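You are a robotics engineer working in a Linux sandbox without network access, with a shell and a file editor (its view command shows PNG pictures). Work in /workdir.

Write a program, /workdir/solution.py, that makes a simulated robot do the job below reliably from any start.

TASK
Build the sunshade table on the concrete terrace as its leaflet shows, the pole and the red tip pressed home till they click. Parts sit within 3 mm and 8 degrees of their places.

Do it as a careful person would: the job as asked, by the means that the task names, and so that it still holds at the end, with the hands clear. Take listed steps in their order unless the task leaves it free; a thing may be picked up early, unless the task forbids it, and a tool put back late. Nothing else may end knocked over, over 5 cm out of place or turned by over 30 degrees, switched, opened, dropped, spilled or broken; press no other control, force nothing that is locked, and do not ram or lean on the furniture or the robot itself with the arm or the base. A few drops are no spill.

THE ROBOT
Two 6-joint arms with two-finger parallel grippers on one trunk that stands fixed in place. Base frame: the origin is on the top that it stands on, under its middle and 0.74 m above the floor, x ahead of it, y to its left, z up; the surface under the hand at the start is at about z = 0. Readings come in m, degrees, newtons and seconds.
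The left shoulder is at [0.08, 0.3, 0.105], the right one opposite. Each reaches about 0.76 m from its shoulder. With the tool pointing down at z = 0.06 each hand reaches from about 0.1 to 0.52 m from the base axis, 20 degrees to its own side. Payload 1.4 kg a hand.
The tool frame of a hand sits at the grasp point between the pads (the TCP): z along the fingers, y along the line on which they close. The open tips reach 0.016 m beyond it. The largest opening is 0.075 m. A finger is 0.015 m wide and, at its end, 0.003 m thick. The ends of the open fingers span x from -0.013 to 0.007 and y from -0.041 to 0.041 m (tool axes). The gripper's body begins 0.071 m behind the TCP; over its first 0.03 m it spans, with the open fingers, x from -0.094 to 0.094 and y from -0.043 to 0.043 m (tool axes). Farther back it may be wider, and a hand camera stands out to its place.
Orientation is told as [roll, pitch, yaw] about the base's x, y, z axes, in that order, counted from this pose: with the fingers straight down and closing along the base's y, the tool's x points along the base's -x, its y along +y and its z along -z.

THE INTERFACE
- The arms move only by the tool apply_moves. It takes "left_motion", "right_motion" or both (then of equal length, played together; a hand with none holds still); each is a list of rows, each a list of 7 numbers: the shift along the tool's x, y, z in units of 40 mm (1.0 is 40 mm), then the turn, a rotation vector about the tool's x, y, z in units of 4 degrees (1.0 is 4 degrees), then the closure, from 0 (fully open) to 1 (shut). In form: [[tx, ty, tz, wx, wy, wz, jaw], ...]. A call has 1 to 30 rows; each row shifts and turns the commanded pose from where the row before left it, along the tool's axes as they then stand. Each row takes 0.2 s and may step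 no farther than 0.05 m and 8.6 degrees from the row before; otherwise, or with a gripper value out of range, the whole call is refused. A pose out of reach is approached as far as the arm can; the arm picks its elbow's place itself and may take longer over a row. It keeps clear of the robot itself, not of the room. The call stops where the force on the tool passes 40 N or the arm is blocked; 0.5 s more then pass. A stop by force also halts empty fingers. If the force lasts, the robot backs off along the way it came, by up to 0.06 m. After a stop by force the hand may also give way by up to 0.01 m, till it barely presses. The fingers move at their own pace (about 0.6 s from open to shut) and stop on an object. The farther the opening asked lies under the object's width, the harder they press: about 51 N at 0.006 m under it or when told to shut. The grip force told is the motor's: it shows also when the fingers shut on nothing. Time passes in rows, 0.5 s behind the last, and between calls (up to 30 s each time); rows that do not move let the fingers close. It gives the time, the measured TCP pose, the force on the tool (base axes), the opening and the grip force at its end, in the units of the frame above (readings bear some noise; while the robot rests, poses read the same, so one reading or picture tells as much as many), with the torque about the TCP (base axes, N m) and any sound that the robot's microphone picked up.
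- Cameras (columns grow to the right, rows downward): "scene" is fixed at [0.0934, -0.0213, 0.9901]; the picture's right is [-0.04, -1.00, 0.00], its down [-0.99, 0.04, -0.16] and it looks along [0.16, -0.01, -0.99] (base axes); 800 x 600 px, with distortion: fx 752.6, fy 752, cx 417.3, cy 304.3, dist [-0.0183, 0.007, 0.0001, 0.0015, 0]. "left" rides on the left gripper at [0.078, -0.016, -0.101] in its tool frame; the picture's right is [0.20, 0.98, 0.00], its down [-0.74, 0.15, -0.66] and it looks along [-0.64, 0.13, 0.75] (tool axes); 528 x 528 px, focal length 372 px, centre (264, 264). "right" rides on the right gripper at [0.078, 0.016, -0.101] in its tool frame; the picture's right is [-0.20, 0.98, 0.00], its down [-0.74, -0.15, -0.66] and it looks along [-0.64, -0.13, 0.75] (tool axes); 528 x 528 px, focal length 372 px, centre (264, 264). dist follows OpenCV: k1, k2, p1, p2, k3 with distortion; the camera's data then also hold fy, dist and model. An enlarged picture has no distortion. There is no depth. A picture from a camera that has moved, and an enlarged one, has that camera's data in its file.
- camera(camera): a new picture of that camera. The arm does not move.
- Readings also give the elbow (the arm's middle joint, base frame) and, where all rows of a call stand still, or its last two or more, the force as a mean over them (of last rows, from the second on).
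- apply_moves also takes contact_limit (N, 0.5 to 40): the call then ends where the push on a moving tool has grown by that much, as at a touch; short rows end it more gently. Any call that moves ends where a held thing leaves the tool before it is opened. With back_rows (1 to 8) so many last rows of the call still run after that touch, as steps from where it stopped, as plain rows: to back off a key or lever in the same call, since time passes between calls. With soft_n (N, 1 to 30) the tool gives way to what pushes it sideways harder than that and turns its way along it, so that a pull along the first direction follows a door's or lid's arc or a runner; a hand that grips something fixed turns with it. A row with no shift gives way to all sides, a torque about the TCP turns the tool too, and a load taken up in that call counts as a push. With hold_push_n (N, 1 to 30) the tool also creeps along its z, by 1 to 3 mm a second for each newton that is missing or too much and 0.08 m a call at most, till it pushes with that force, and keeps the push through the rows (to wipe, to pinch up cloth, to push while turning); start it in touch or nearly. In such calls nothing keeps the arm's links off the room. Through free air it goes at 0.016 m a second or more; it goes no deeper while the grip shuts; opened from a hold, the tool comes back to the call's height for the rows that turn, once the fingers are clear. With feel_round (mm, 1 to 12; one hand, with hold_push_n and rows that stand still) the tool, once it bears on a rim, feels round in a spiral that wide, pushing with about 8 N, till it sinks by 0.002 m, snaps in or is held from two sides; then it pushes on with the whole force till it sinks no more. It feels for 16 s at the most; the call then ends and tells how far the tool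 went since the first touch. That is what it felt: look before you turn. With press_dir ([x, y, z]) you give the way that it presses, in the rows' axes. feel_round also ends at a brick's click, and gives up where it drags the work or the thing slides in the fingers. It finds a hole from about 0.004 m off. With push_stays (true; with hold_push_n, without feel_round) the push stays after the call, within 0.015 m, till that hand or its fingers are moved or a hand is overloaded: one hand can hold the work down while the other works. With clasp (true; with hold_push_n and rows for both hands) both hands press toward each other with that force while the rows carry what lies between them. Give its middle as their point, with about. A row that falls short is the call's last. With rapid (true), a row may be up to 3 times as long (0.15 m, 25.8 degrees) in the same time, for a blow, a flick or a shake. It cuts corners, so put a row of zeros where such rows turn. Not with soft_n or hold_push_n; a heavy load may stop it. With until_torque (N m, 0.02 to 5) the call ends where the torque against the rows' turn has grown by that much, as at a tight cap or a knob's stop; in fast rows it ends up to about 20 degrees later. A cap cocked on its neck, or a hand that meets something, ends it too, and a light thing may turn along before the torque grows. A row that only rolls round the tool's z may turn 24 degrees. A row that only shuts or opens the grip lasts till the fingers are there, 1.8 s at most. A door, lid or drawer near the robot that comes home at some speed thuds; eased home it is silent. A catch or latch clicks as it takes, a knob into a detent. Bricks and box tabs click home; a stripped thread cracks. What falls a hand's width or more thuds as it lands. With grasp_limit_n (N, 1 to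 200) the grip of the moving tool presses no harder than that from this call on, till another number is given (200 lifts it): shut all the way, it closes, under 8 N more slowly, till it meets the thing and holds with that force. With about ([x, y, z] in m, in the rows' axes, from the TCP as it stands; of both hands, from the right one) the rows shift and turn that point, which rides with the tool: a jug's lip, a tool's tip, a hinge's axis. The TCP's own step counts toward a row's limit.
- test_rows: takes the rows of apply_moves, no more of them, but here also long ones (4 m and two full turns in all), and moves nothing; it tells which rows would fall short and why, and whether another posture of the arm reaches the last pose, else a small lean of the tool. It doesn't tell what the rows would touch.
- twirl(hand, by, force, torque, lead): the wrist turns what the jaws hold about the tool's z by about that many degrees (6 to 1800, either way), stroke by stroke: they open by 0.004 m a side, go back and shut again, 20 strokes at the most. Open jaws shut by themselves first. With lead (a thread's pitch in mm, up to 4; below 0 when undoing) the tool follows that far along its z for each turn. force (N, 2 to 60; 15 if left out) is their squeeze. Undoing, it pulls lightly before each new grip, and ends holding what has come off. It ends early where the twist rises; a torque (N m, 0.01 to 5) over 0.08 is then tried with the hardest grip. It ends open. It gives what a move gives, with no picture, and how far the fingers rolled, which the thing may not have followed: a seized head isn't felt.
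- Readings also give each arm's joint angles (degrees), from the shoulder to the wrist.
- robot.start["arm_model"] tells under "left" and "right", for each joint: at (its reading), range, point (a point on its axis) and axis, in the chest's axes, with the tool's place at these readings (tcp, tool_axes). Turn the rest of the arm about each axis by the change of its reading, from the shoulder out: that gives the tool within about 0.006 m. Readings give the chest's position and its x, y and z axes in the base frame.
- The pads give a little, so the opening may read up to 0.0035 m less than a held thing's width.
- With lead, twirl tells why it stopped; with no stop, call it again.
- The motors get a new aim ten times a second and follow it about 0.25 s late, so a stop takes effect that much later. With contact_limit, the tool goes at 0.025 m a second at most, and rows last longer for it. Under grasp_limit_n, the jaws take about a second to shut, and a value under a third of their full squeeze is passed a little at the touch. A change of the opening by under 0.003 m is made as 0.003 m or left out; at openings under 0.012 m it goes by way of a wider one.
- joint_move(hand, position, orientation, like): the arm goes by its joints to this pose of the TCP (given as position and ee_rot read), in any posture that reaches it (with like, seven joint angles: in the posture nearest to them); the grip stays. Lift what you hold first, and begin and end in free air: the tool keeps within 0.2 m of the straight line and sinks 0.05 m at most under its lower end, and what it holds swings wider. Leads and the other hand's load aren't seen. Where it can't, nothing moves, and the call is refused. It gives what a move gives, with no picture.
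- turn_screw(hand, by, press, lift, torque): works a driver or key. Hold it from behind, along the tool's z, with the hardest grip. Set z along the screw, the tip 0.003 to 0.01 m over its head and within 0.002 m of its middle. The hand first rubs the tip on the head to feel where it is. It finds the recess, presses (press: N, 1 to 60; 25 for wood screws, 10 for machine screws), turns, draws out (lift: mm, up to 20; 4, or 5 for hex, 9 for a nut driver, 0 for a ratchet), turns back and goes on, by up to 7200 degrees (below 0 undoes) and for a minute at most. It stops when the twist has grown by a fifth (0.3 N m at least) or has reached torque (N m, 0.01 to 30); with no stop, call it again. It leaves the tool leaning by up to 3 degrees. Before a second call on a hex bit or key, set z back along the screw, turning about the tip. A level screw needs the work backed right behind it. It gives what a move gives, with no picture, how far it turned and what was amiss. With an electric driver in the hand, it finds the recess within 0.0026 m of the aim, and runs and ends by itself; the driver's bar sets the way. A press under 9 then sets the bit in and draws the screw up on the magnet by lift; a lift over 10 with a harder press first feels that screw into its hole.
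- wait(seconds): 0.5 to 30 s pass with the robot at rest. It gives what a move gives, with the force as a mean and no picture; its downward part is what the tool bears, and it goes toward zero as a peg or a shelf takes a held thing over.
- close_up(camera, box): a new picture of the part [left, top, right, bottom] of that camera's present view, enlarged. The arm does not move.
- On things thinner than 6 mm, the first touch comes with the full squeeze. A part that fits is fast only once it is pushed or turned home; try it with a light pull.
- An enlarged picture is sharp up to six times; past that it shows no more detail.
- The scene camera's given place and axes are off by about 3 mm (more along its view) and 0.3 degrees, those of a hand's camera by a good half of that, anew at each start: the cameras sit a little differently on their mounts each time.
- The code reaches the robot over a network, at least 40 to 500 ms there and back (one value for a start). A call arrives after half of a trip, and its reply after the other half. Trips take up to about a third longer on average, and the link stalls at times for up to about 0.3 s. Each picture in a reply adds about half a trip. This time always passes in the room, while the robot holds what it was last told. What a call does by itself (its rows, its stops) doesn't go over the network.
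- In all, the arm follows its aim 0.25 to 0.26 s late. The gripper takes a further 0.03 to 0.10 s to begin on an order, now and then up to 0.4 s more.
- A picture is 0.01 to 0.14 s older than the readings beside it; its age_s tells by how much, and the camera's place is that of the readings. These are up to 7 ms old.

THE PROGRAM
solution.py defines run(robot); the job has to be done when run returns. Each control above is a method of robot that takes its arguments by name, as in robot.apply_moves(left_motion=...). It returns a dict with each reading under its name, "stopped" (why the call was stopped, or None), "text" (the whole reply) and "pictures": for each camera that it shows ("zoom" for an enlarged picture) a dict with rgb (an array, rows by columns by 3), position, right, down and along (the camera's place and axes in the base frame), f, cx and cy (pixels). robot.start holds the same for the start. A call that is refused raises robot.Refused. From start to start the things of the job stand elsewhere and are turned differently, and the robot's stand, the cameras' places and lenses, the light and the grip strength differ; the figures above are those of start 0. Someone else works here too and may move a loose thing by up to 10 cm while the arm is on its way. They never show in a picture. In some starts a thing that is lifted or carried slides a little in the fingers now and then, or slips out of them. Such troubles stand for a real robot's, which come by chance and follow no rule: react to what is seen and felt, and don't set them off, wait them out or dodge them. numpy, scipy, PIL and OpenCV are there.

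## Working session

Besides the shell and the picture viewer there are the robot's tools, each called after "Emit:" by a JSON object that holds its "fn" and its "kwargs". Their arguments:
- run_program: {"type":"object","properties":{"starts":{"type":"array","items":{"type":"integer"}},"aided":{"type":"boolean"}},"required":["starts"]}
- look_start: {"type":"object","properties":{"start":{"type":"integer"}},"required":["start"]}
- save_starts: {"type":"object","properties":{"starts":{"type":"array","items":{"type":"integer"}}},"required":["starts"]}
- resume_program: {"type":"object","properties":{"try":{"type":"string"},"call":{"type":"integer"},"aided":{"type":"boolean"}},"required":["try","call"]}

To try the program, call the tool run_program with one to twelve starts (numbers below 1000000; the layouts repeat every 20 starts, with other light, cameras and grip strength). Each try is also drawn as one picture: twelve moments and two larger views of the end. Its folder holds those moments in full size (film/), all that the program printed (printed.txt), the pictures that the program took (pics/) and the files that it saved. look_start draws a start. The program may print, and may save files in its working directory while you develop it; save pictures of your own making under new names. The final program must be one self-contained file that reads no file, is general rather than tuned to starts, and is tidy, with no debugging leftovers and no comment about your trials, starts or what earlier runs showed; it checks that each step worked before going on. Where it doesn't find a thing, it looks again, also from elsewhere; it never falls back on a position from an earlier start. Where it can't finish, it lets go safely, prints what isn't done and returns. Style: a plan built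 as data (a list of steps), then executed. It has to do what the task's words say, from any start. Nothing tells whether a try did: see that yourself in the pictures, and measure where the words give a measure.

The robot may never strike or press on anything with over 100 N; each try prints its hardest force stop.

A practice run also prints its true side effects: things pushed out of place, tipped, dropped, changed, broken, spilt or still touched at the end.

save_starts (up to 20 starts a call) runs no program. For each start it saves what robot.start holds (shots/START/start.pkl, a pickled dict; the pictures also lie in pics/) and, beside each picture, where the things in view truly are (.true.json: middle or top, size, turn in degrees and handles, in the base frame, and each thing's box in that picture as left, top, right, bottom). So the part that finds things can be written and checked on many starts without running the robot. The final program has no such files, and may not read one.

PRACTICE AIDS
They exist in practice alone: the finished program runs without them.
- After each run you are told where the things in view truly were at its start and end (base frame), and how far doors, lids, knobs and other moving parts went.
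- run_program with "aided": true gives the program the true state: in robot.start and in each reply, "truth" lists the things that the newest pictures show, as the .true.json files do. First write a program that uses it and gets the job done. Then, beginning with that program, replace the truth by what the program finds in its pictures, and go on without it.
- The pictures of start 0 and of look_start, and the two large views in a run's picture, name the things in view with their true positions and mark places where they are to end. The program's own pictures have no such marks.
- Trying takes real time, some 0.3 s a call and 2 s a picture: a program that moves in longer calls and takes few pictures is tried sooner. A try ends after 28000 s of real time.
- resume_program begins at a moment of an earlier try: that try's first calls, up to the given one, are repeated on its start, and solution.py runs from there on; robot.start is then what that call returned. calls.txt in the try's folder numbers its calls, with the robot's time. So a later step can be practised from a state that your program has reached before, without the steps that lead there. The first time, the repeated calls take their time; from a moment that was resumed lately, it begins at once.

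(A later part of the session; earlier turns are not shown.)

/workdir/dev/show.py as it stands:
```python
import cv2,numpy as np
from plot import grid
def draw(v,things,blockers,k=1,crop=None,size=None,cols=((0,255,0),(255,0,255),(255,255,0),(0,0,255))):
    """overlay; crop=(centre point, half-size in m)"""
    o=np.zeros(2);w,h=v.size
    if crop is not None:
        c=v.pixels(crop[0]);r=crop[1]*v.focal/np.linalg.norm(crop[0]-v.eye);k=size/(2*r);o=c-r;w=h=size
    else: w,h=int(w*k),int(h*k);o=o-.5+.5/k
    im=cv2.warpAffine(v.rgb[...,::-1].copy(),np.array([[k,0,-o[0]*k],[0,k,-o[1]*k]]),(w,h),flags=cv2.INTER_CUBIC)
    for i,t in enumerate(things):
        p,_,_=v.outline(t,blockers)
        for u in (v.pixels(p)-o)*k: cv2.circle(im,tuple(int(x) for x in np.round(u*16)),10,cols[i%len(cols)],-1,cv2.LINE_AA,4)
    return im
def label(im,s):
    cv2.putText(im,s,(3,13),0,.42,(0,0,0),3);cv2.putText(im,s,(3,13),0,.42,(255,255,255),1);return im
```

Emit:
{"fn": "run_program", "kwargs": {"starts": [0,2,5,6,8,12,14,15,17,18,19,1], "aided": true}}

```text
start 0: the program ran to its end; ended at 2201 s after 1209 calls; force stops 1, the hardest at 40 N; side effects: canopy small is still touched; picture: runs/021_start0/film.png
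truly, at the start (base frame, m): toy stool middle [0.247, -0.026, 0.025], turned -84.0 degrees; toy stool middle [0.327, -0.31, 0.013], turned -153.0 degrees; short paper sleeve middle [0.241, 0.05, 0.021], turned 106.0 degrees; round table top middle [0.38, 0.17, 0.015], turned -90.0 degrees; long paper sleeve middle [0.256, 0.115, 0.031], turned 121.0 degrees; large canopy middle [0.38, -0.147, 0.027], turned -90.0 degrees; small canopy middle [0.241, -0.289, 0.018], turned 42.0 degrees; bamboo pole middle [0.385, 0.262, 0.084], turned 90.0 degrees; sunshade tip middle [0.241, 0.262, 0.013], turned 106.0 degrees; tower staircase middle [0.275, -0.5, 0.035], turned -90.0 degrees; water chute middle [0.438, -0.567, 0.048], turned -90.0 degrees; wooden parts holder middle [0.41, -0.575, 0.044], turned -90.0 degrees; beaded lane line middle [0.375, -0.575, 0.023], turned -90.0 degrees; sunshade work board middle [0.34, 0.02, 0.012], turned -90.0 degrees; concrete terrace middle [0.33, 0.02, 0.015], turned -90.0 degrees; sunshade table leaflet middle [0.586, 0.017, 0.133], turned -92.0 degrees
truly, at the end (base frame, m): toy stool middle [0.33, -0.028, 0.029], turned 22.0 degrees; large canopy middle [0.33, 0.018, 0.109], turned -89.0 degrees; small canopy middle [0.288, -0.502, 0.207], turned 65.0 degrees; bamboo pole middle [0.33, 0.02, 0.084], turned 50.0 degrees; sunshade tip middle [0.239, 0.262, 0.013], turned -171.0 degrees; tower staircase middle [0.275, -0.5, 0.035], turned -90.0 degrees; beaded lane line middle [0.375, -0.575, 0.023], turned -90.0 degrees; water chute middle [0.438, -0.567, 0.048], turned -90.0 degrees; wooden parts holder middle [0.41, -0.575, 0.044], turned -90.0 degrees
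stool into the left well: the stool is no longer where it was
small canopy onto the pole: the right arm was stopped: stopped in row 1 (right hand): the force on the tool passed its limit at 40 N (the readings are from after the stop); the commanded pose is now the measured one
small canopy onto the pole: the small canopy is nowhere to be seen
small canopy onto the pole: the small canopy is nowhere to be seen
small canopy onto the pole: the small canopy is nowhere to be seen
small canopy onto the pole: the small canopy is nowhere to be seen
small canopy onto the pole: the small canopy is nowhere to be seen
small canopy onto the pole: the small canopy is nowhere to be seen
small canopy onto the pole: the small canopy is nowhere to be seen
Not done: small canopy onto the pole; red tip onto the pole

start 2: the program ran to its end; ended at 1381 s after 838 calls; force stops 0; side effects: none; picture: runs/021_start2/film.png
truly, at the start (base frame, m): toy stool middle [0.173, 0.139, 0.025], turned 156.0 degrees; toy stool middle [0.191, -0.015, 0.025], turned -18.0 degrees; short paper sleeve middle [0.316, 0.285, 0.015], turned 176.0 degrees; round table top middle [0.33, 0.12, 0.015], turned -90.0 degrees; long paper sleeve middle [0.156, 0.214, 0.025], turned -46.0 degrees; large canopy middle [0.33, -0.197, 0.027], turned -90.0 degrees; small canopy middle [0.349, -0.323, 0.02], turned 0.0 degrees; bamboo pole middle [0.335, 0.212, 0.084], turned 90.0 degrees; sunshade tip middle [0.154, -0.078, 0.007], turned 142.0 degrees; sunshade table leaflet middle [0.544, 0.089, 0.133], turned -91.0 degrees; concrete terrace middle [0.28, -0.03, 0.015], turned -90.0 degrees; sunshade work board middle [0.29, -0.03, 0.012], turned -90.0 degrees; tower staircase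 middle [0.225, -0.55, 0.035], turned -90.0 degrees; water chute middle [0.388, -0.617, 0.048], turned -90.0 degrees; wooden parts holder middle [0.36, -0.625, 0.044], turned -90.0 degrees; beaded lane line middle [0.325, -0.625, 0.023], turned -90.0 degrees
truly, at the end (base frame, m): toy stool middle [0.28, -0.078, 0.029], turned 116.0 degrees; toy stool middle [0.28, 0.018, 0.029], turned 13.0 degrees; short paper sleeve middle [0.28, -0.029, 0.039], turned 115.0 degrees; round table top middle [0.28, -0.03, 0.058], turned -134.0 degrees; large canopy middle [0.281, -0.031, 0.109], turned -51.0 degrees; small canopy middle [0.28, -0.029, 0.132], turned 69.0 degrees; bamboo pole middle [0.28, -0.03, 0.084], turned 11.0 degrees; sunshade tip middle [0.28, -0.03, 0.158], turned -163.0 degrees
The sunshade table is built.

start 5: the program ran to its end; ended at 1707 s after 1008 calls; force stops 0; side effects: none; picture: runs/021_start5/film.png
truly, at the start (base frame, m): toy stool middle [0.185, -0.221, 0.013], turned 77.0 degrees; toy stool middle [0.222, -0.31, 0.013], turned 0.0 degrees; short paper sleeve middle [0.231, 0.118, 0.021], turned -158.0 degrees; round table top middle [0.38, 0.17, 0.015], turned -90.0 degrees; long paper sleeve middle [0.212, 0.073, 0.025], turned 123.0 degrees; large canopy middle [0.38, -0.147, 0.027], turned -90.0 degrees; small canopy middle [0.295, -0.236, 0.02], turned -90.0 degrees; bamboo pole middle [0.385, 0.262, 0.084], turned 90.0 degrees; sunshade tip middle [0.237, -0.041, 0.013], turned -140.0 degrees; tower staircase middle [0.275, -0.5, 0.035], turned -90.0 degrees; water chute middle [0.438, -0.567, 0.048], turned -90.0 degrees; wooden parts holder middle [0.41, -0.575, 0.044], turned -90.0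 degrees; sunshade work board middle [0.34, 0.02, 0.012], turned -90.0 degrees; beaded lane line middle [0.375, -0.575, 0.023], turned -90.0 degrees; concrete terrace middle [0.33, 0.02, 0.015], turned -90.0 degrees; sunshade table leaflet middle [0.591, 0.049, 0.133], turned -85.0 degrees
truly, at the end (base frame, m): toy stool middle [0.33, -0.028, 0.029], turned -123.0 degrees; short paper sleeve middle [0.33, 0.02, 0.039], turned -167.0 degrees; round table top middle [0.329, 0.02, 0.058], turned -109.0 degrees; large canopy middle [0.33, 0.019, 0.109], turned -52.0 degrees; small canopy middle [0.33, 0.019, 0.132], turned -50.0 degrees; bamboo pole middle [0.33, 0.02, 0.084], turned 71.0 degrees; sunshade tip middle [0.33, 0.02, 0.158], turned -61.0 degrees; striped lifebuoy middle [0.225, -0.645, 0.007], turned -90.0 degrees; slide tower middle [0.275, -0.58, 0.041], turned -90.0 degrees; tower staircase middle [0.275, -0.5, 0.035], turned -90.0 degrees
stool into the left well: the right arm was stopped: stopped in row 6 (right hand): the held thing left the tool; the commanded pose is now the measured one
pole into the terrace: the bamboo pole has not found its way in
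The sunshade table is built.

start 6: the program ran to its end; ended at 2474 s after 966 calls; force stops 0; side effects: none; picture: runs/021_start6/film.png
truly, at the start (base frame, m): toy stool middle [0.144, -0.211, 0.025], turned 110.0 degrees; toy stool middle [0.133, -0.058, 0.025], turned 87.0 degrees; short paper sleeve middle [0.229, 0.295, 0.021], turned 46.0 degrees; round table top middle [0.28, 0.17, 0.015], turned -90.0 degrees; long paper sleeve middle [0.111, 0.052, 0.025], turned 21.0 degrees; large canopy middle [0.28, -0.147, 0.027], turned -90.0 degrees; small canopy middle [0.225, -0.277, 0.02], turned 161.0 degrees; bamboo pole middle [0.285, 0.262, 0.084], turned 90.0 degrees; sunshade tip middle [0.37, 0.287, 0.007], turned 107.0 degrees; sunshade table leaflet middle [0.514, 0.062, 0.133], turned -91.0 degrees; sunshade work board middle [0.24, 0.02, 0.012], turned -90.0 degrees; concrete terrace middle [0.23, 0.02, 0.015], turned -90.0 degrees
truly, at the end (base frame, m): toy stool middle [0.231, -0.028, 0.029], turned 81.0 degrees; toy stool middle [0.23, 0.068, 0.029], turned 104.0 degrees; short paper sleeve middle [0.229, 0.295, 0.021], turned 46.0 degrees; round table top middle [0.28, 0.17, 0.015], turned -90.0 degrees; long paper sleeve middle [0.111, 0.052, 0.025], turned 21.0 degrees; large canopy middle [0.28, -0.147, 0.027], turned -90.0 degrees; small canopy middle [0.225, -0.277, 0.02], turned 161.0 degrees; bamboo pole middle [0.243, -0.017, 0.028], turned -146.0 degrees; sunshade tip middle [0.37, 0.287, 0.007], turned 107.0 degrees; sunshade work board middle [0.24, 0.02, 0.012], turned -90.0 degrees; concrete terrace middle [0.23, 0.02, 0.015], turned -90.0 degrees
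pole into the terrace: the bamboo pole is nowhere to be seen
pole into the terrace: the bamboo pole is nowhere to be seen
pole into the terrace: the bamboo pole is nowhere to be seen
pole into the terrace: the bamboo pole is nowhere to be seen
pole into the terrace: the bamboo pole is no longer where it was
pole into the terrace: the bamboo pole is nowhere to be seen
pole into the terrace: the bamboo pole is nowhere to be seen
pole into the terrace: the bamboo pole is nowhere to be seen
Not done: pole into the terrace; short sleeve onto the pole; table top onto the pole; long sleeve onto the pole; large canopy onto the pole; small canopy onto the pole; red tip onto the pole

start 8: the program ran to its end; ended at 1346 s after 777 calls; force stops 0; side effects: none; picture: runs/021_start8/film.png
truly, at the start (base frame, m): toy stool middle [0.228, 0.012, 0.025], turned 164.0 degrees; toy stool middle [0.265, -0.12, 0.025], turned -90.0 degrees; short paper sleeve middle [0.208, 0.353, 0.015], turned -154.0 degrees; round table top middle [0.38, 0.22, 0.015], turned -90.0 degrees; long paper sleeve middle [0.45, 0.36, 0.031], turned -60.0 degrees; large canopy middle [0.38, -0.097, 0.027], turned -90.0 degrees; small canopy middle [0.328, -0.212, 0.02], turned -169.0 degrees; bamboo pole middle [0.385, 0.312, 0.084], turned 90.0 degrees; sunshade tip middle [0.307, 0.266, 0.013], turned 47.0 degrees; tower staircase middle [0.275, -0.45, 0.035], turned -90.0 degrees; water chute middle [0.438, -0.517, 0.048], turned -90.0 degrees; wooden parts holder middle [0.41, -0.525, 0.044], turned -90.0 degrees; beaded lane line middle [0.375, -0.525, 0.023], turned -90.0 degrees; sunshade work board middle [0.34, 0.07, 0.012], turned -90.0 degrees; concrete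 terrace middle [0.33, 0.07, 0.015], turned -90.0 degrees; sunshade table leaflet middle [0.593, 0.098, 0.133], turned -92.0 degrees
truly, at the end (base frame, m): toy stool middle [0.33, 0.118, 0.029], turned -166.0 degrees; toy stool middle [0.329, 0.022, 0.029], turned -69.0 degrees; short paper sleeve middle [0.329, 0.071, 0.039], turned 40.0 degrees; round table top middle [0.33, 0.07, 0.058], turned -100.0 degrees; large canopy middle [0.329, 0.068, 0.109], turned -91.0 degrees; small canopy middle [0.329, 0.069, 0.132], turned -130.0 degrees; sunshade tip middle [0.33, 0.07, 0.158], turned 67.0 degrees; concrete terrace middle [0.33, 0.07, 0.015], turned -90.0 degrees; sunshade work board middle [0.34, 0.07, 0.012], turned -90.0 degrees
The sunshade table is built.

start 12: the program ran to its end; ended at 1390 s after 827 calls; force stops 0; side effects: none; picture: runs/021_start12/film.png
truly, at the start (base frame, m): toy stool middle [0.287, -0.267, 0.025], turned -113.0 degrees; toy stool middle [0.23, 0.061, 0.025], turned 121.0 degrees; short paper sleeve middle [0.421, 0.24, 0.007], turned 179.0 degrees; round table top middle [0.38, 0.07, 0.015], turned -90.0 degrees; long paper sleeve middle [0.335, 0.215, 0.031], turned -47.0 degrees; large canopy middle [0.417, -0.287, 0.027], turned 171.0 degrees; small canopy middle [0.286, -0.375, 0.02], turned -23.0 degrees; bamboo pole middle [0.385, 0.162, 0.084], turned 90.0 degrees; sunshade tip middle [0.25, 0.141, 0.013], turned 146.0 degrees; concrete terrace middle [0.33, -0.08, 0.015], turned -90.0 degrees; sunshade work board middle [0.34, -0.08, 0.012], turned -90.0 degrees; sunshade table leaflet middle [0.606, -0.062, 0.133], turned -91.0 degrees; tower staircase middle [0.275,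 -0.6, 0.035], turned -90.0 degrees; water chute middle [0.438, -0.667, 0.048], turned -90.0 degrees; wooden parts holder middle [0.41, -0.675, 0.044], turned -90.0 degrees; beaded lane line middle [0.375, -0.675, 0.023], turned -90.0 degrees
truly, at the end (base frame, m): toy stool middle [0.33, -0.031, 0.029], turned -73.0 degrees; large canopy middle [0.329, -0.079, 0.109], turned -170.0 degrees; small canopy middle [0.332, -0.078, 0.132], turned 31.0 degrees; sunshade tip middle [0.33, -0.079, 0.158], turned 45.0 degrees; slide tower middle [0.275, -0.68, 0.041], turned -90.0 degrees; beaded lane line middle [0.375, -0.675, 0.023], turned -90.0 degrees; water chute middle [0.438, -0.667, 0.048], turned -90.0 degrees; wooden parts holder middle [0.41, -0.675, 0.044], turned -90.0 degrees; striped lifebuoy middle [0.225, -0.745, 0.007], turned -90.0 degrees
The sunshade table is built.

start 14: the program ran to its end; ended at 1639 s after 1151 calls; force stops 0; side effects: none; picture: runs/021_start14/film.png
truly, at the start (base frame, m): toy stool middle [0.223, -0.081, 0.025], turned 119.0 degrees; toy stool middle [0.206, -0.191, 0.019], turned -17.0 degrees; short paper sleeve middle [0.227, 0.052, 0.021], turned 45.0 degrees; round table top middle [0.38, 0.07, 0.015], turned -90.0 degrees; long paper sleeve middle [0.236, 0.232, 0.025], turned -7.0 degrees; large canopy middle [0.381, -0.277, 0.027], turned -132.0 degrees; small canopy middle [0.236, -0.356, 0.02], turned -169.0 degrees; bamboo pole middle [0.385, 0.162, 0.084], turned 90.0 degrees; sunshade tip middle [0.316, 0.115, 0.013], turned 67.0 degrees; concrete terrace middle [0.33, -0.08, 0.015], turned -90.0 degrees; sunshade work board middle [0.34, -0.08, 0.012], turned -90.0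 degrees; sunshade table leaflet middle [0.606, -0.099, 0.133], turned -89.0 degrees; tower staircase middle [0.275, -0.6, 0.035], turned -90.0 degrees; water chute middle [0.438, -0.667, 0.048], turned -90.0 degrees; wooden parts holder middle [0.41, -0.675, 0.044], turned -90.0 degrees; beaded lane line middle [0.375, -0.675, 0.023], turned -90.0 degrees
truly, at the end (base frame, m): toy stool middle [0.329, -0.033, 0.029], turned 110.0 degrees; short paper sleeve middle [0.329, -0.081, 0.039], turned 20.0 degrees; round table top middle [0.329, -0.08, 0.058], turned -105.0 degrees; long paper sleeve middle [0.329, -0.08, 0.087], turned -45.0 degrees; large canopy middle [0.329, -0.082, 0.109], turned -89.0 degrees; small canopy middle [0.33, -0.081, 0.132], turned -50.0 degrees; bamboo pole middle [0.329, -0.081, 0.084], turned 31.0 degrees; sunshade tip middle [0.329, -0.081, 0.158], turned 163.0 degrees; tower staircase middle [0.275, -0.6, 0.035], turned -90.0 degrees; slide tower middle [0.275, -0.68, 0.041], turned -90.0 degrees; beaded lane line middle [0.375, -0.675, 0.023], turned -90.0 degrees; wooden parts holder middle [0.41, -0.675, 0.044], turned -90.0 degrees; water chute middle [0.438, -0.667, 0.048], turned -90.0 degrees; striped lifebuoy middle [0.225, -0.745, 0.007], turned -90.0 degrees; concrete terrace middle [0.329, -0.081, 0.015], turned -90.0 degrees; sunshade work board middle [0.34, -0.08, 0.012], turned -90.0 degrees
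large canopy onto the pole: the large canopy did not sit as it should
red tip onto the pole: the right arm was stopped: out of reach
red tip onto the pole: the red tip sits badly in the fingers
red tip onto the pole: the right arm was stopped: out of reach
red tip onto the pole: the red tip is not seen at its seat
The sunshade table is built.

start 15: the program ran to its end; ended at 1610 s after 927 calls; force stops 0; side effects: none; picture: runs/021_start15/film.png
truly, at the start (base frame, m): toy stool middle [0.226, -0.08, 0.025], turned 117.0 degrees; toy stool middle [0.192, 0.019, 0.013], turned 66.0 degrees; short paper sleeve middle [0.432, 0.265, 0.021], turned 28.0 degrees; round table top middle [0.38, 0.12, 0.015], turned -90.0 degrees; long paper sleeve middle [0.26, 0.264, 0.031], turned -29.0 degrees; large canopy middle [0.38, -0.197, 0.027], turned -90.0 degrees; small canopy middle [0.239, -0.322, 0.019], turned -82.0 degrees; bamboo pole middle [0.385, 0.212, 0.084], turned 90.0 degrees; sunshade tip middle [0.221, 0.162, 0.013], turned -57.0 degrees; concrete terrace middle [0.33, -0.03, 0.015], turned -90.0 degrees; tower staircase middle [0.275, -0.55, 0.035], turned -90.0 degrees; sunshade work board middle [0.34, -0.03, 0.012], turned -90.0 degrees; water chute middle [0.438, -0.617, 0.048], turned -90.0 degrees; sunshade table leaflet middle [0.61, 0.039, 0.133], turned -92.0 degrees; wooden parts holder middle [0.41, -0.625, 0.044], turned -90.0 degrees; beaded lane line middle [0.375, -0.625, 0.023], turned -90.0 degrees
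truly, at the end (base frame, m): toy stool middle [0.33, 0.018, 0.029], turned 148.0 degrees; toy stool middle [0.33, -0.078, 0.029], turned -169.0 degrees; short paper sleeve middle [0.329, -0.03, 0.039], turned -1.0 degrees; round table top middle [0.372, 0.114, 0.021], turned -116.0 degrees; long paper sleeve middle [0.26, 0.264, 0.031], turned -29.0 degrees; large canopy middle [0.38, -0.197, 0.027], turned -90.0 degrees; small canopy middle [0.239, -0.322, 0.019], turned -81.0 degrees; bamboo pole middle [0.33, -0.03, 0.084], turned 20.0 degrees; sunshade tip middle [0.221, 0.161, 0.013], turned -57.0 degrees; tower staircase middle [0.275, -0.55, 0.035], turned -90.0 degrees
table top onto the pole: the left arm was stopped: stopped in row 13 (left hand): the held thing left the tool; the commanded pose is now the measured one
table top onto the pole: the round table top is nowhere to be seen
table top onto the pole: the round table top is nowhere to be seen
table top onto the pole: the round table top is nowhere to be seen
table top onto the pole: the round table top is nowhere to be seen
table top onto the pole: the round table top is nowhere to be seen
table top onto the pole: the round table top is nowhere to be seen
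table top onto the pole: the round table top is nowhere to be seen
Not done: table top onto the pole; long sleeve onto the pole; large canopy onto the pole; small canopy onto the pole; red tip onto the pole

start 17: the program ran to its end; ended at 1805 s after 960 calls; force stops 0; side effects: none; picture: runs/021_start17/film.png
truly, at the start (base frame, m): toy stool middle [0.133, 0.013, 0.013], turned -92.0 degrees; toy stool middle [0.18, -0.09, 0.025], turned 86.0 degrees; short paper sleeve middle [0.185, 0.09, 0.021], turned 74.0 degrees; round table top middle [0.33, 0.12, 0.015], turned -90.0 degrees; long paper sleeve middle [0.185, 0.16, 0.031], turned 149.0 degrees; large canopy middle [0.33, -0.197, 0.027], turned -90.0 degrees; bamboo pole middle [0.335, 0.212, 0.084], turned 90.0 degrees; sunshade tip middle [0.159, 0.24, 0.008], turned -162.0 degrees; concrete terrace middle [0.28, -0.03, 0.015], turned -90.0 degrees; sunshade work board middle [0.29, -0.03, 0.012], turned -90.0 degrees; sunshade table leaflet middle [0.541, 0.003, 0.133], turned -89.0 degrees; tower staircase middle [0.225, -0.55, 0.035], turned -90.0 degrees; water chute middle [0.388, -0.617, 0.048], turned -90.0 degrees; wooden parts holder middle [0.36, -0.625, 0.044], turned -90.0 degrees; beaded lane line middle [0.325, -0.625, 0.023], turned -90.0 degrees
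truly, at the end (base frame, m): toy stool middle [0.28, -0.078, 0.029], turned -23.0 degrees; toy stool middle [0.28, 0.018, 0.029], turned 124.0 degrees; large canopy middle [0.281, -0.031, 0.109], turned -51.0 degrees; small canopy middle [0.281, -0.029, 0.132], turned 71.0 degrees; bamboo pole middle [0.28, -0.03, 0.084], turned 10.0 degrees; sunshade tip middle [0.159, 0.24, 0.008], turned -167.0 degrees
red tip onto the pole: no grasp reaches the red tip
red tip onto the pole: no grasp reaches the red tip
red tip onto the pole: no grasp reaches the red tip
red tip onto the pole: no grasp reaches the red tip
red tip onto the pole: no grasp reaches the red tip
red tip onto the pole: no grasp reaches the red tip
red tip onto the pole: no grasp reaches the red tip
red tip onto the pole: no grasp reaches the red tip
Not done: red tip onto the pole

start 18: the program ran to its end; ended at 1762 s after 1216 calls; force stops 0; side effects: none; picture: runs/021_start18/film.png
truly, at the start (base frame, m): toy stool middle [0.228, -0.204, 0.025], turned 116.0 degrees; toy stool middle [0.198, -0.101, 0.013], turned -93.0 degrees; short paper sleeve middle [0.325, 0.041, 0.021], turned 178.0 degrees; round table top middle [0.38, 0.07, 0.015], turned -90.0 degrees; long paper sleeve middle [0.258, 0.206, 0.031], turned 97.0 degrees; large canopy middle [0.38, -0.247, 0.027], turned -90.0 degrees; small canopy middle [0.221, -0.339, 0.02], turned 155.0 degrees; bamboo pole middle [0.385, 0.162, 0.084], turned 90.0 degrees; sunshade tip middle [0.335, 0.128, 0.013], turned -155.0 degrees; concrete terrace middle [0.33, -0.08, 0.015], turned -90.0 degrees; sunshade work board middle [0.34, -0.08, 0.012], turned -90.0 degrees; sunshade table leaflet middle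 [0.592, -0.049, 0.133], turned -87.0 degrees; water chute middle [0.438, -0.667, 0.048], turned -90.0 degrees; wooden parts holder middle [0.41, -0.675, 0.044], turned -90.0 degrees; beaded lane line middle [0.375, -0.675, 0.023], turned -90.0 degrees; slide tower middle [0.275, -0.68, 0.041], turned -90.0 degrees
truly, at the end (base frame, m): toy stool middle [0.331, -0.032, 0.029], turned 166.0 degrees; short paper sleeve middle [0.331, -0.081, 0.039], turned 162.0 degrees; round table top middle [0.331, -0.08, 0.058], turned -103.0 degrees; large canopy middle [0.332, -0.082, 0.109], turned -50.0 degrees; small canopy middle [0.33, -0.081, 0.132], turned -128.0 degrees; sunshade tip middle [0.331, -0.081, 0.158], turned 121.0 degrees; tower staircase middle [0.275, -0.6, 0.035], turned -90.0 degrees; slide tower middle [0.275, -0.68, 0.041], turned -90.0 degrees; beaded lane line middle [0.375, -0.675, 0.023], turned -90.0 degrees; wooden parts holder middle [0.41, -0.675, 0.044], turned -90.0 degrees; water chute middle [0.438, -0.667, 0.048], turned -90.0 degrees; striped lifebuoy middle [0.225, -0.745, 0.007], turned -90.0 degrees; concrete terrace middle [0.331, -0.081, 0.015], turned -90.0 degrees; sunshade work board middle [0.34, -0.08, 0.012], turned -90.0 degrees
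red tip onto the pole: the red tip has not found its way in
red tip onto the pole: the red tip has not found its way in
red tip onto the pole: the red tip has not found its way in
red tip onto the pole: the red tip is not seen at its seat
red tip onto the pole: the red tip has not found its way in
The sunshade table is built.

start 19: the program ran to its end; ended at 1438 s after 887 calls; force stops 0; side effects: none; picture: runs/021_start19/film.png
truly, at the start (base frame, m): toy stool middle [0.193, -0.211, 0.013], turned -67.0 degrees; toy stool middle [0.187, -0.346, 0.013], turned 101.0 degrees; short paper sleeve middle [0.44, 0.15, 0.021], turned 160.0 degrees; round table top middle [0.38, 0.07, 0.015], turned -90.0 degrees; long paper sleeve middle [0.207, 0.229, 0.025], turned 179.0 degrees; large canopy middle [0.38, -0.247, 0.027], turned -90.0 degrees; small canopy middle [0.319, -0.375, 0.02], turned 82.0 degrees; bamboo pole middle [0.385, 0.162, 0.084], turned 90.0 degrees; sunshade tip middle [0.209, 0.025, 0.007], turned 74.0 degrees; concrete terrace middle [0.33, -0.08, 0.015], turned -90.0 degrees; sunshade work board middle [0.34, -0.08, 0.012], turned -90.0 degrees; sunshade table leaflet middle [0.597, 0.031, 0.133], turned -94.0 degrees; tower staircase middle [0.275, -0.6, 0.035], turned -90.0 degrees; wooden parts holder middle [0.41, -0.675, 0.044], turned -90.0 degrees; beaded lane line middle [0.375, -0.675, 0.023], turned -90.0 degrees
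truly, at the end (base frame, m): toy stool middle [0.33, -0.033, 0.029], turned -159.0 degrees; toy stool middle [0.33, -0.128, 0.029], turned 4.0 degrees; large canopy middle [0.332, -0.081, 0.109], turned -49.0 degrees; small canopy middle [0.33, -0.079, 0.132], turned 151.0 degrees; sunshade tip middle [0.33, -0.08, 0.158], turned -140.0 degrees
The sunshade table is built.

start 1: the program ran to its end; ended at 1199 s after 735 calls; force stops 0; side effects: none; picture: runs/021_start1/film.png
truly, at the start (base frame, m): toy stool middle [0.234, 0.091, 0.025], turned 58.0 degrees; toy stool middle [0.19, -0.069, 0.013], turned 83.0 degrees; short paper sleeve middle [0.249, 0.015, 0.021], turned 46.0 degrees; round table top middle [0.38, 0.12, 0.015], turned -90.0 degrees; long paper sleeve middle [0.255, 0.137, 0.031], turned -4.0 degrees; large canopy middle [0.38, -0.197, 0.027], turned -90.0 degrees; small canopy middle [0.378, -0.329, 0.02], turned -156.0 degrees; bamboo pole middle [0.385, 0.212, 0.084], turned 90.0 degrees; sunshade tip middle [0.241, 0.229, 0.013], turned -140.0 degrees; sunshade table leaflet middle [0.601, -0.122, 0.133], turned -93.0 degrees; concrete terrace middle [0.33, -0.03, 0.015], turned -90.0 degrees; tower staircase middle [0.275, -0.55, 0.035], turned -90.0 degrees; sunshade work board middle [0.34, -0.03, 0.012], turned -90.0 degrees; water chute middle [0.438, -0.617, 0.048], turned -90.0 degrees; wooden parts holder middle [0.41, -0.625, 0.044], turned -90.0 degrees; beaded lane line middle [0.375, -0.625, 0.023], turned -90.0 degrees
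truly, at the end (base frame, m): toy stool middle [0.331, 0.018, 0.029], turned 139.0 degrees; toy stool middle [0.331, -0.078, 0.029], turned 157.0 degrees; short paper sleeve middle [0.331, -0.03, 0.039], turned 16.0 degrees; large canopy middle [0.332, -0.031, 0.109], turned -51.0 degrees; small canopy middle [0.33, -0.031, 0.132], turned -130.0 degrees; sunshade tip middle [0.33, -0.03, 0.158], turned -166.0 degrees; tower staircase middle [0.275, -0.55, 0.035], turned -90.0 degrees; slide tower middle [0.275, -0.63, 0.041], turned -90.0 degrees; beaded lane line middle [0.375, -0.625, 0.023], turned -90.0 degrees; water chute middle [0.438, -0.617, 0.048], turned -90.0 degrees; wooden parts holder middle [0.41, -0.625, 0.044], turned -90.0 degrees
The sunshade table is built.
```

```bash
cd /workdir; grep -n -A28 "===== small canopy" runs/021_start0/log.txt | cut -c1-260 | head -50
```

```text
203:[762 173s] ===== small canopy onto the pole
204-[765 174s]   review large canopy [ 0.6 -0.1 -0.7] turn 0.5
205-[765 174s]   support large canopy 0.85 1.00 184
206-[766 175s] plan small canopy right 1.4
207-[769 175s]   relook [-0.2 -3.3  3.9]
208-[769 175s]   support small canopy 0.64 0.92 138
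209-[787 176s] TEXT ['stopped in row 1 (right hand): the force on the tool passed its limit at 40 N (the readings are from after the stop); the commanded pose is now the measured one'] stopped in row 1 (right hand): the force on the tool passed its limit at 40
210-[787 176s] TROUBLE the right arm was stopped: stopped in row 1 (right hand): the force on the tool passed its limit at 40 N (the readings are from after the stop); the commanded pose is now the measured one
211:[793 176s] ===== small canopy onto the pole
212-[795 176s]   review large canopy [ 0.7 -0.6  1.3] turn 0.5
213-[795 176s]   support large canopy 0.79 0.99 183
214-[796 177s] gone small canopy 0.09 0.00 143
215-[796 177s]   MISSING small canopy
216-[797 177s]   MISSING small canopy
217-[798 177s]   MISSING small canopy
218-[801 177s]   MISSING small canopy
219-[807 179s]   support small canopy 0.04 1.00 73
220-[808 179s]   support small canopy 0.07 0.98 99
221-[809 181s]   support small canopy 0.10 0.95 94
222-[809 181s]   MISSING small canopy
223-[813 181s]   MISSING small canopy
224-[816 181s]   MISSING small canopy
225-[821 183s]   support small canopy 0.15 1.00 101
226-[822 184s]   support small canopy 0.08 0.96 100
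227-[823 185s]   support small canopy 0.15 0.97 95
228-[823 185s]   MISSING small canopy
229-[828 187s]   support small canopy 0.17 0.74 102
230-[829 187s]   support small canopy 0.11 1.00 116
231-[830 188s]   support small canopy 0.27 0.74 122
232-[830 188s]   MISSING small canopy
233-[834 188s]   MISSING small canopy
234-[837 189s]   MISSING small canopy
235-[842 190s]   support small canopy 0.10 1.00 111
236-[843 191s]   support small canopy 0.23 0.75 114
237-[844 192s]   support small canopy 0.32 0.91 105
238-[844 192s]   MISSING small canopy
239-[848 193s]   support small canopy 0.12 1.00 77
--
243:[852 193s] ===== small canopy onto the pole
244-[853 194s]   review large canopy [ 0.7 -0.6  1.3] turn 0.5
245-[853 194s]   support large canopy 0.79 0.99 183
246-[854 194s]   MISSING small canopy
247-[855 194s]   MISSING small canopy
248-[856 195s]   MISSING small canopy
249-[858 195s]   MISSING small canopy
250-[864 197s]   support small canopy 0.08 1.00 84
251-[865 197s]   support small canopy 0.06 1.00 86
252-[866 198s]   support small canopy 0.16 1.00 73
253-[866 198s]   MISSING small canopy
254-[870 198s]   MISSING small canopy
```

```bash
cd /workdir; grep -n "pole\|TROUBLE\|TEXT" runs/021_start6/log.txt | cut -c1-200 | head -60
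```

```text
43:[84 61s]   support bamboo pole 0.88 0.96 200
44:[84 61s]   at bamboo pole [ 55.2 242.3  83.5] tilt 0.1 err [ 0.4  0.3 -0.5] true tilt 0
80:[219 89s] ===== pole into the terrace
82:[225 93s] plan bamboo pole left 3.0
84:[229 94s]   support bamboo pole 0.88 0.86 202
86:[239 94s]   support bamboo pole 0.70 0.67 187
87:[239 95s]   support bamboo pole 0.78 0.73 192
89:[244 96s]   support bamboo pole 0.84 0.78 192
96:[404 101s]   support bamboo pole 0.30 0.16 138
100:[423 104s]   support bamboo pole 0.43 0.23 89
102:[425 105s]   support bamboo pole 0.35 0.44 120
104:[427 106s]   support bamboo pole 0.28 0.42 115
106:[433 108s]   support bamboo pole 0.02 0.87 200
107:[434 134s]   support bamboo pole 0.35 1.00 229
108:[435 134s]   support bamboo pole 0.52 0.49 179
109:[436 135s]   support bamboo pole 0.16 0.98 192
110:[436 135s]   MISSING bamboo pole
112:[439 136s]   support bamboo pole 0.02 0.87 201
113:[440 163s]   support bamboo pole 0.34 1.00 230
114:[441 163s]   support bamboo pole 0.52 0.49 179
115:[442 164s]   support bamboo pole 0.21 0.95 195
116:[442 164s]   MISSING bamboo pole
118:[446 165s]   support bamboo pole 0.01 0.86 201
119:[447 192s]   support bamboo pole 0.35 1.00 229
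120:[448 193s]   support bamboo pole 0.52 0.48 179
121:[449 193s]   support bamboo pole 0.40 0.94 230
122:[449 193s]   MISSING bamboo pole
123:[454 194s]   support bamboo pole 0.14 0.43 108
124:[455 194s]   support bamboo pole 0.00 0.00 0
125:[456 194s]   support bamboo pole 0.00 0.00 0
126:[457 195s]   support bamboo pole 0.00 0.00 0
127:[457 195s]   MISSING bamboo pole
128:[463 197s]   MISSING bamboo pole
129:[468 201s]   MISSING bamboo pole
130:[472 201s]   support bamboo pole 0.20 0.61 148
131:[473 214s]   support bamboo pole 0.02 1.00 17
132:[474 214s]   support bamboo pole 0.42 1.00 32
133:[475 215s]   support bamboo pole 0.30 0.07 116
134:[475 215s]   MISSING bamboo pole
135:[480 216s]   MISSING bamboo pole
136:[483 216s]   MISSING bamboo pole
137:[488 218s]   MISSING bamboo pole
138:[492 218s]   MISSING bamboo pole
139:[496 218s]   MISSING bamboo pole
140:[501 220s]   MISSING bamboo pole
141:[503 223s] TROUBLE the bamboo pole is nowhere to be seen
142:[505 223s] ===== pole into the terrace
144:[507 227s]   support bamboo pole 0.22 0.29 114
146:[509 230s]   support bamboo pole 0.28 0.58 88
148:[511 232s]   support bamboo pole 0.34 0.54 129
150:[515 233s]   support bamboo pole 0.01 0.87 201
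151:[516 259s]   support bamboo pole 0.35 1.00 229
152:[517 260s]   support bamboo pole 0.53 0.49 179
153:[518 260s]   support bamboo pole 0.18 0.98 192
154:[518 260s]   MISSING bamboo pole
156:[521 261s]   support bamboo pole 0.02 0.87 201
157:[522 286s]   support bamboo pole 0.41 1.00 230
158:[523 286s]   support bamboo pole 0.52 0.49 179
159:[524 287s]   support bamboo pole 0.19 0.98 192
160:[524 287s]   MISSING bamboo pole
```

```bash
cd /workdir; cat dev/tr.py; grep -n "small canopy" runs/021_start0/log.txt | head -8; python3 dev/tr.py runs/021_start0 "small canopy" 760 796 | cut -c1-220; awk -F'[][]' '$2>=769 && $2<=793' runs/021_start0/trace.txt | cut -c1-160; ls runs/021_start0/snap | grep -i "small" | head -4
```

```text
"""tr.py run name a b: true place of a thing beside the readings"""
import sys;sys.path.insert(0,'dev')
from replay import *
np.set_printoptions(precision=1,suppress=True,linewidth=200)
st,calls=load(sys.argv[1])
for i in range(int(sys.argv[3]),int(sys.argv[4])):
    n,k,r=calls[i];t=[t for t in r.get('truth') or [] if sys.argv[2] in t['name']]
    h=[x for x in k if 'motion' in x]
    s='%d %s'%(i+1,n[:5])
    if h:
        h=h[0][:-7];s+=' %s %d %s %s F%s'%(h[0],len(k[h+'_motion']),np.array(r[h+'_position'])*1e3,np.delete(r[h+'_joint angles'],2),np.array(r[h+'_wrist_force']))
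    else: s+=' '+k.get('camera','')
    print(s,*[('T',[round(x*1e3) for x in t['centre']],t['tilt']) for t in t])
32:[80 43s]   support small canopy 0.55 0.97 119
33:[80 43s]   at small canopy [ -89.2 -309.7   15.2] tilt 5.5 err [-0.9 -0.5 -2.8] true tilt 7
203:[762 173s] ===== small canopy onto the pole
206:[766 175s] plan small canopy right 1.4
208:[769 175s]   support small canopy 0.64 0.92 138
211:[793 176s] ===== small canopy onto the pole
214:[796 177s] gone small canopy 0.09 0.00 143
215:[796 177s]   MISSING small canopy
761 close left ('T', [241, -289, 18], 7)
762 close left ('T', [241, -289, 18], 7)
763 apply l 25 [291.  489.7 199.8] [-39.5 -41.2 137.6  17.2  89.7  -0.5] F[0.2 0.3 0.4] ('T', [241, -289, 18], 7)
764 apply r 21 [ 288.8 -491.2  198.6] [-39.9 -42.  138.8  16.1  90.    0.2] F[ 0.5  0.8 -0.5] ('T', [241, -289, 18], 7)
765 close scene ('T', [241, -289, 18], 7)
766 camer scene ('T', [241, -289, 18], 7)
767 apply r 1 [ 288.7 -491.3  198.7] [-40.1 -41.9 138.5  16.4  89.7   0. ] F[-0.2 -0.3 -0.8] ('T', [241, -289, 18], 7)
768 apply r 13 [ 245.  -292.7   59. ] [ 12.  -24.7 138.5  56.1 114.1  65.6] F[-0.2 -1.  -0.1] ('T', [241, -289, 18], 7)
769 close right ('T', [241, -289, 18], 7)
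770 apply r 1 [ 236.9 -293.6   57.9] [ 12.2 -24.7 138.6  58.1 114.1  66.9] F[-0.5 -0.3  0.1] ('T', [241, -289, 18], 7)
771 apply r 1 [ 236.3 -293.7   58. ] [ 12.2 -24.7 138.6  58.3 114.1  67. ] F[-0.1 -0.8 -0.1] ('T', [241, -289, 18], 7)
772 apply r 1 [ 235.8 -293.8   57.7] [ 12.2 -24.5 138.6  58.4 114.1  67. ] F[ 0.1 -0.1 -0.5] ('T', [241, -289, 18], 7)
773 apply r 1 [ 235.9 -293.8   57.6] [ 12.2 -24.4 138.6  58.4 114.1  67. ] F[-0.6 -0.2 -1. ] ('T', [241, -289, 18], 7)
774 apply r 1 [ 236.3 -294.1   58.1] [ 12.  -24.5 138.5  58.4 114.   66.5] F[-1.   0.1  0.5] ('T', [241, -289, 18], 7)
775 apply r 1 [ 238.2 -293.8   60.4] [ 11.9 -24.9 138.2  58.3 114.   66.5] F[0.1 0.7 0.1] ('T', [241, -289, 18], 7)
776 apply r 2 [ 245.1 -293.    54.1] [ 11.7 -24.6 139.7  54.8 114.   66.4] F[-0.1 -0.4  0.7] ('T', [241, -289, 18], 7)
777 apply r 1 [ 242.2 -294.    51.7] [ 11.6 -24.5 140.1  55.  114.   66.3] F[0.1 0.8 0.5] ('T', [241, -289, 18], 7)
778 apply r 1 [ 240.3 -294.3   52.5] [ 11.6 -25.3 140.4  55.3 114.   66.3] F[-0.5  1.3 -0.6] ('T', [241, -289, 18], 7)
779 apply r 2 [ 235.6 -294.8   42.8] [ 11.5 -25.  142.3  54.  113.7  66.4] F[ 0.5 -0.6  1.4] ('T', [241, -289, 18], 7)
780 apply r 1 [ 235.8 -294.4   41.1] [ 11.7 -24.4 142.4  53.7 113.7  66.7] F[-0.8 -0.2 -0.1] ('T', [241, -289, 18], 7)
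781 apply r 1 [ 236.3 -294.5   39.9] [ 11.5 -23.9 142.3  53.5 113.7  66.7] F[-1.   0.9  0.3] ('T', [241, -289, 18], 7)
782 apply r 1 [ 237.3 -294.2   38.8] [ 11.6 -23.3 142.3  53.2 113.7  66.7] F[-0.8 -0.2 -0.4] ('T', [241, -289, 18], 7)
783 apply r 1 [ 243.  -293.    34.6] [ 11.7 -22.3 142.8  50.9 113.7  66.7] F[0.9 0.8 0.7] ('T', [241, -289, 18], 7)
784 apply r 1 [ 239.5 -293.6   31.6] [ 11.7 -22.4 143.5  50.8 113.7  66.7] F[ 0.1  0.7 -0.4] ('T', [241, -289, 18], 7)
785 apply r 1 [ 239.  -294.1   31.3] [ 11.5 -22.6 143.7  50.7 113.7  66.7] F[0.7 0.3 1.3] ('T', [241, -289, 18], 7)
786 apply r 1 [ 238.4 -293.6   29.5] [ 11.7 -22.6 144.1  50.4 113.7  66.7] F[ 0.  -0.8  0.4] ('T', [241, -289, 18], 7)
787 apply r 1 [ 238.5 -293.2   30.3] [ 11.8 -23.2 144.2  50.4 113.7  66.7] F[-0.5  0.5  0.3] ('T', [242, -289, 18], 7)
788 apply l 3 [290.3 490.2 198.2] [-39.6 -41.2 137.8  17.1  89.7  -0.5] F[-1.2  0.3 -0.2] ('T', [242, -289, 18], 7)
789 apply r 3 [ 238.5 -293.6   30.4] [ 11.8 -23.1 144.1  50.4 113.9  66.6] F[-0.7 -1.4  0.6] ('T', [242, -289, 18], 7)
790 apply r 2 [ 235.5 -292.8   40.6] [ 12.2 -23.9 142.2  53.9 113.8  66.9] F[ 0.2 -0.5 -0.6] ('T', [239, -288, 28], 7)
791 apply r 1 [ 237.7 -293.    42.8] [ 12.  -23.9 141.7  54.  113.8  66.9] F[0.5 0.7 0. ] ('T', [241, -287, 30], 7)
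792 apply r 2 [ 238.9 -296.1   55.3] [ 11.1 -24.4 139.1  56.9 113.9  66. ] F[ 0.  -0.9  0. ] ('T', [242, -290, 43], 7)
793 apply r 1 [ 239.3 -295.9   62.3] [ 11.1 -24.5 137.6  58.6 113.8  66. ] F[-0.5 -0.5 -0.7] ('T', [243, -290, 50], 6)
794 apply r 13 [ 285.4 -489.4  188.6] [-39.7 -41.6 139.   17.7  90.5   0.1] F[ 0.8  0.6 -0.3] ('T', [284, -503, 199], 40)
795 close scene ('T', [285, -503, 201], 40)
796 camer scene ('T', [285, -503, 202], 40)
[775] glide [  0.6  -0.5 -30.5] [ 0.3 -0.1 -0.2] [0.1 0.7 0.1]
[776] glide [ -6.3  -1.2 -24.9] [-0.1  1.5 -0.3] [-0.1 -0.4  0.7]
[777] glide [ -3.4  -0.2 -22.3] [ 0.1  0.9 -0.2] [0.1 0.8 0.5]
[778] glide [ -1.5   0.1 -23.1] [-0.   1.1 -0.2] [-0.5  1.3 -0.6]
[779] glide [  3.1   0.7 -13. ] [-0.   0.1  0. ] [ 0.5 -0.6  1.4]
[780] glide [  2.9   0.5 -11.2] [-0.  -0.2 -0. ] [-0.8 -0.2 -0.1]
[781] glide [ 2.4  0.5 -9.8] [ 0.  -0.5  0.2] [-1.   0.9  0.3]
[782] glide [ 1.4  0.5 -8.7] [ 0.1 -0.6  0.2] [-0.8 -0.2 -0.4]
[783] glide [-4.3 -0.5 -4.9] [-0.1  0.2  0.2] [0.9 0.8 0.7]
[784] glide [-0.9 -0.1 -1.6] [-0.  -0.4  0.2] [ 0.1  0.7 -0.4]
[785] glide [-0.4  0.3 -1.3] [-0.  -0.3  0.2] [0.7 0.3 1.3]
[786] glide [0.2 0.2 0.5] [-0.1 -0.3  0.1] [ 0.  -0.8  0.4]
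[789] glide [ 0.  0. 30.] [0. 0. 0.] [-0.7 -1.4  0.6]
[790] glide [ 3.  -1.1 20.2] [ 0.1 -0.7 -0.2] [ 0.2 -0.5 -0.6]
[791] glide [ 0.9 -1.8 17.7] [ 0.  -0.2 -0.3] [0.5 0.7 0. ]
[792] glide [-0.3  1.1  5.2] [ 0.2 -0.3 -0.2] [ 0.  -0.9  0. ]
[793] glide [-0.7  0.8 -1.8] [ 0.2 -0.4 -0.2] [-0.5 -0.5 -0.7]
0080_find_small_canopy.jpg
0769_before_small_canopy.jpg
0807_find_small_canopy.jpg
0808_find_small_canopy.jpg
```

```bash
cd /workdir; sed -n 80,104p runs/021_start6/log.txt | cut -c1-240;  python3 dev/tr.py runs/021_start6 "bamboo pole" 240 425 | cut -c1-200 | awk 'NR%6==1'
```

```text
[219 89s] ===== pole into the terrace
[225 92s] terrace [-0.1 -0.   0. ] -0.0 deg 0.99 440
[225 93s] plan bamboo pole left 3.0
[229 94s]   relook [-0.8  0.1 -0.4]
[229 94s]   support bamboo pole 0.88 0.86 202
[234 94s]   gripped left width 6.7 of 8.0 left 0.7
[239 94s]   support bamboo pole 0.70 0.67 187
[239 95s]   support bamboo pole 0.78 0.73 192
[239 95s]   in hand [-1.3  0.8 -0.3] [-0.5 -3.8  0.1] width 6.7
[244 96s]   support bamboo pole 0.84 0.78 192
[244 96s]   in hand [-0.5  0.   0.4] [-0.  -0.4  0. ] width 6.7
[248 100s]   line up [-3.   7.9 10.1] tilt [ 0.7 -0.8] drift [-0.9  5.5  0.6] ways [ 127.6 -144.1] [[84, 51], [50, 97]]
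[267 100s]   wriggled from 7.6 to [-15.2   7.5  -8.1]
[301 100s]   wriggled from 6.9 to [-3.   7.9 -7.5]
[358 100s]   wriggled from 4.4 to [13.7 15.4 -4.9]
[404 101s]   measured [-1.1  0.8 15.4] tilt [-0.5  1.6] turn -0.1
[404 101s]   support bamboo pole 0.30 0.16 138
[404 101s]   entered, left 0.9
[418 101s]   lowered, left 0.9 drop 0 lever 17
[423 104s]   measured [0.9 1.8 7.9] tilt [0.2 0.4] turn -0.0
[423 104s]   support bamboo pole 0.43 0.23 89
[425 105s]   measured [-0.   0.5 -1.8] tilt [-0.1  0.1] turn 0.0
[425 105s]   support bamboo pole 0.35 0.44 120
[427 106s]   measured [ 0.4 -1.  -0. ] tilt [ 0.1 -0.1] turn -0.0
[427 106s]   support bamboo pole 0.28 0.42 115
241 apply l 1 [226.2  18.1 176.1] [59.5 12.8 77.6 78.4 90.1  0.4] F[-0.6  0.5 -1.3] ('T', [225, 25, 107], 4)
247 apply r 10 [177.9 -54.9  88.5] [ 67.9 -42.4 157.4   9.2 106.   42.6] F[0.2 0.4 0.3] ('T', [226, 22, 109], 4)
253 apply l 1 [227.9  10.3 175.9] [60.1 13.7 76.6 77.7 90.5  0.2] F[-0.5 -0.8  0.6] ('T', [228, 16, 107], 3)
259 apply l 1 [227.   11.6 166.1] [60.2 12.5 80.4 74.8 90.5  0.2] F[-0.3  0.9  5. ] ('T', [227, 17, 98], 3)
265 apply l 22 [236.3   7.9 166.4] [59.9 11.8 81.4 71.9 92.1  0.1] F[0.5 0.2 1.8] ('T', [240, 12, 98], 2)
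271 apply l 1 [225.1  11.6 166.5] [60.9 10.  83.4 71.9 91.6  1.3] F[ 1.5 -0.9  2. ] ('T', [230, 15, 98], 1)
277 apply l 1 [229.4  10.6 165.4] [59.1 16.3 75.8 78.9 88.9  0. ] F[-2.   0.9  2.5] ('T', [223, 18, 97], 7)
283 apply l 1 [229.6  12.  165.7] [59.  12.9 80.1 74.9 89.1  0. ] F[-1.7 -0.8  4.5] ('T', [224, 19, 97], 6)
289 apply l 1 [228.1  12.6 165.7] [59.6 11.9 81.3 74.  89.8  0.1] F[-2.2 -0.7  6.1] ('T', [223, 19, 97], 5)
295 apply l 1 [227.2  11.5 165.5] [60.  12.2 80.9 74.2 90.5  0.6] F[-2.5  1.   2.7] ('T', [223, 18, 97], 6)
301 apply l 1 [228.1   7.1 166. ] [60.3 12.  81.1 73.  90.5  0.8] F[-0.3  0.4  1.9] ('T', [226, 14, 97], 5)
307 apply l 1 [226.   18.4 165.7] [59.8 10.8 82.6 74.1 90.8  0.3] F[-0.4 -0.1  0.4] ('T', [224, 27, 97], 6)
313 apply l 1 [227.   11.8 165. ] [60.4 14.7 77.9 77.3 91.2  0.9] F[0.1 2.7 1.5] ('T', [225, 25, 97], 9)
319 apply l 1 [227.7  11.  164.9] [60.3 14.1 78.6 76.4 91.2  1. ] F[0.  1.2 5.9] ('T', [225, 24, 97], 9)
325 apply l 1 [224.3  21.5 165.1] [59.1  9.3 84.5 73.  89.3  0. ] F[-0.7 -0.9 -0.7] ('T', [219, 30, 97], 8)
331 apply l 1 [228.6  12.7 163.5] [59.7 15.4 77.4 77.9 90.2  0.3] F[-1.   0.4  1.8] ('T', [223, 27, 96], 12)
337 apply l 1 [228.8   8.3 163.1] [60.2 12.9 80.6 73.8 90.8  0.9] F[0.3 0.6 6. ] ('T', [223, 25, 96], 14)
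343 apply l 1 [228.2  11.1 163.7] [60.  11.3 82.6 72.5 90.6  0.5] F[0.5 0.3 3.6] ('T', [222, 26, 96], 13)
349 apply l 1 [228.5  12.  163.5] [59.8 11.3 82.6 72.6 90.4  0.5] F[-0.4  0.7  0. ] ('T', [223, 26, 96], 13)
355 apply l 1 [227.   13.6 163.2] [59.8 11.2 82.7 73.  90.2  0.5] F[ 0.2 -0.3  2.3] ('T', [221, 28, 96], 13)
361 apply l 1 [231.5  13.2 162.9] [57.8 11.1 82.9 72.2 87.1 -1.2] F[-1.9 -1.8  2.8] ('T', [221, 24, 96], 13)
367 apply l 2 [228.2  21.  161.8] [60.6 12.2 81.8 75.3 93.4  0.5] F[-0.1  1.2 -0.7] ('T', [225, 41, 95], 16)
373 apply l 1 [227.   11.  161.3] [61.  14.4 79.1 76.1 92.3  1.3] F[ 1.6 -0.4  4.5] ('T', [222, 31, 95], 17)
379 apply l 1 [228.   11.7 161.8] [60.1 13.7 80.  75.3 91.   0.7] F[0.3 1.7 5.1] ('T', [222, 32, 95], 16)
385 apply l 1 [229.   11.1 161.2] [59.9 12.3 81.8 73.2 90.5  0.6] F[0.7 2.5 7.1] ('T', [223, 31, 95], 17)
391 apply l 1 [228.5  11.2 161.2] [59.9 11.  83.5 71.6 90.4  0.6] F[1.1 1.1 5.6] ('T', [223, 31, 95], 17)
397 apply l 1 [220.1   8.2 160.8] [59.5 11.  83.6 71.9 86.8  1. ] F[-0.3  0.8  0.6] ('T', [209, 24, 95], 17)
403 close right ('T', [221, 33, 94], 19)
409 apply l 2 [233.3  15.3 157.6] [58.  13.5 81.1 74.4 88.5 -1. ] F[ 0.6 -1.8 14.7] ('T', [222, 33, 94], 19)
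415 apply l 4 [244.3  -6.5 140.3] [58.1 16.2 81.7 68.7 88.1 -0.3] F[ 4.1 -7.8 20.5] ('T', [229, 20, 87], 34)
421 apply l 1 [244.3 -10.6 142.3] [58.1 16.  81.6 67.9 87.4  0.5] F[-0.1 -0.2 -0.4] ('T', [243, -17, 28], 90)
```

```bash
cd /workdir; ls runs/021_start6/snap | sed -n 20,40p; python3 dev/sheet.py 3 520 'runs/021_start6/snap/0239*' 'runs/021_start6/snap/0244*' 'runs/021_start6/snap/0248*'; cat dev/sheet.py
```

```text
0185_held_stool.jpg
0188_line_stool.jpg
0206_measure_stool.jpg
0219_measure_stool.jpg
0229_before_bamboo_pole.jpg
0239_held_bamboo_pole.jpg
0244_held_bamboo_pole.jpg
0248_line_bamboo_pole.jpg
0404_measure_bamboo_pole.jpg
0423_measure_bamboo_pole.jpg
0425_measure_bamboo_pole.jpg
0427_measure_bamboo_pole.jpg
0433_find_bamboo_pole.jpg
0434_find_bamboo_pole.jpg
0435_find_bamboo_pole.jpg
0436_find_bamboo_pole.jpg
0439_find_bamboo_pole.jpg
0440_find_bamboo_pole.jpg
0441_find_bamboo_pole.jpg
0442_find_bamboo_pole.jpg
0446_find_bamboo_pole.jpg
"""sheet.py cols size glob... -> view/a.png"""
import sys,glob,cv2,os;sys.path.insert(0,'/workdir/dev')
from show import *
n,size=int(sys.argv[1]),int(sys.argv[2]);ims=[]
for g in sys.argv[3:]:
    for f in sorted(glob.glob(g)):
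        im=cv2.imread(f);h=im.shape[0]
        parts=[im[:,i:i+h] for i in range(0,im.shape[1],h)] if im.shape[1]%h==0 else [im]
        ims+=[label(cv2.resize(p,(size*p.shape[1]//h,size),interpolation=cv2.INTER_AREA),os.path.basename(f)[:-4]) for p in parts]
cv2.imwrite('/workdir/view/a.png',grid(ims,n))
```

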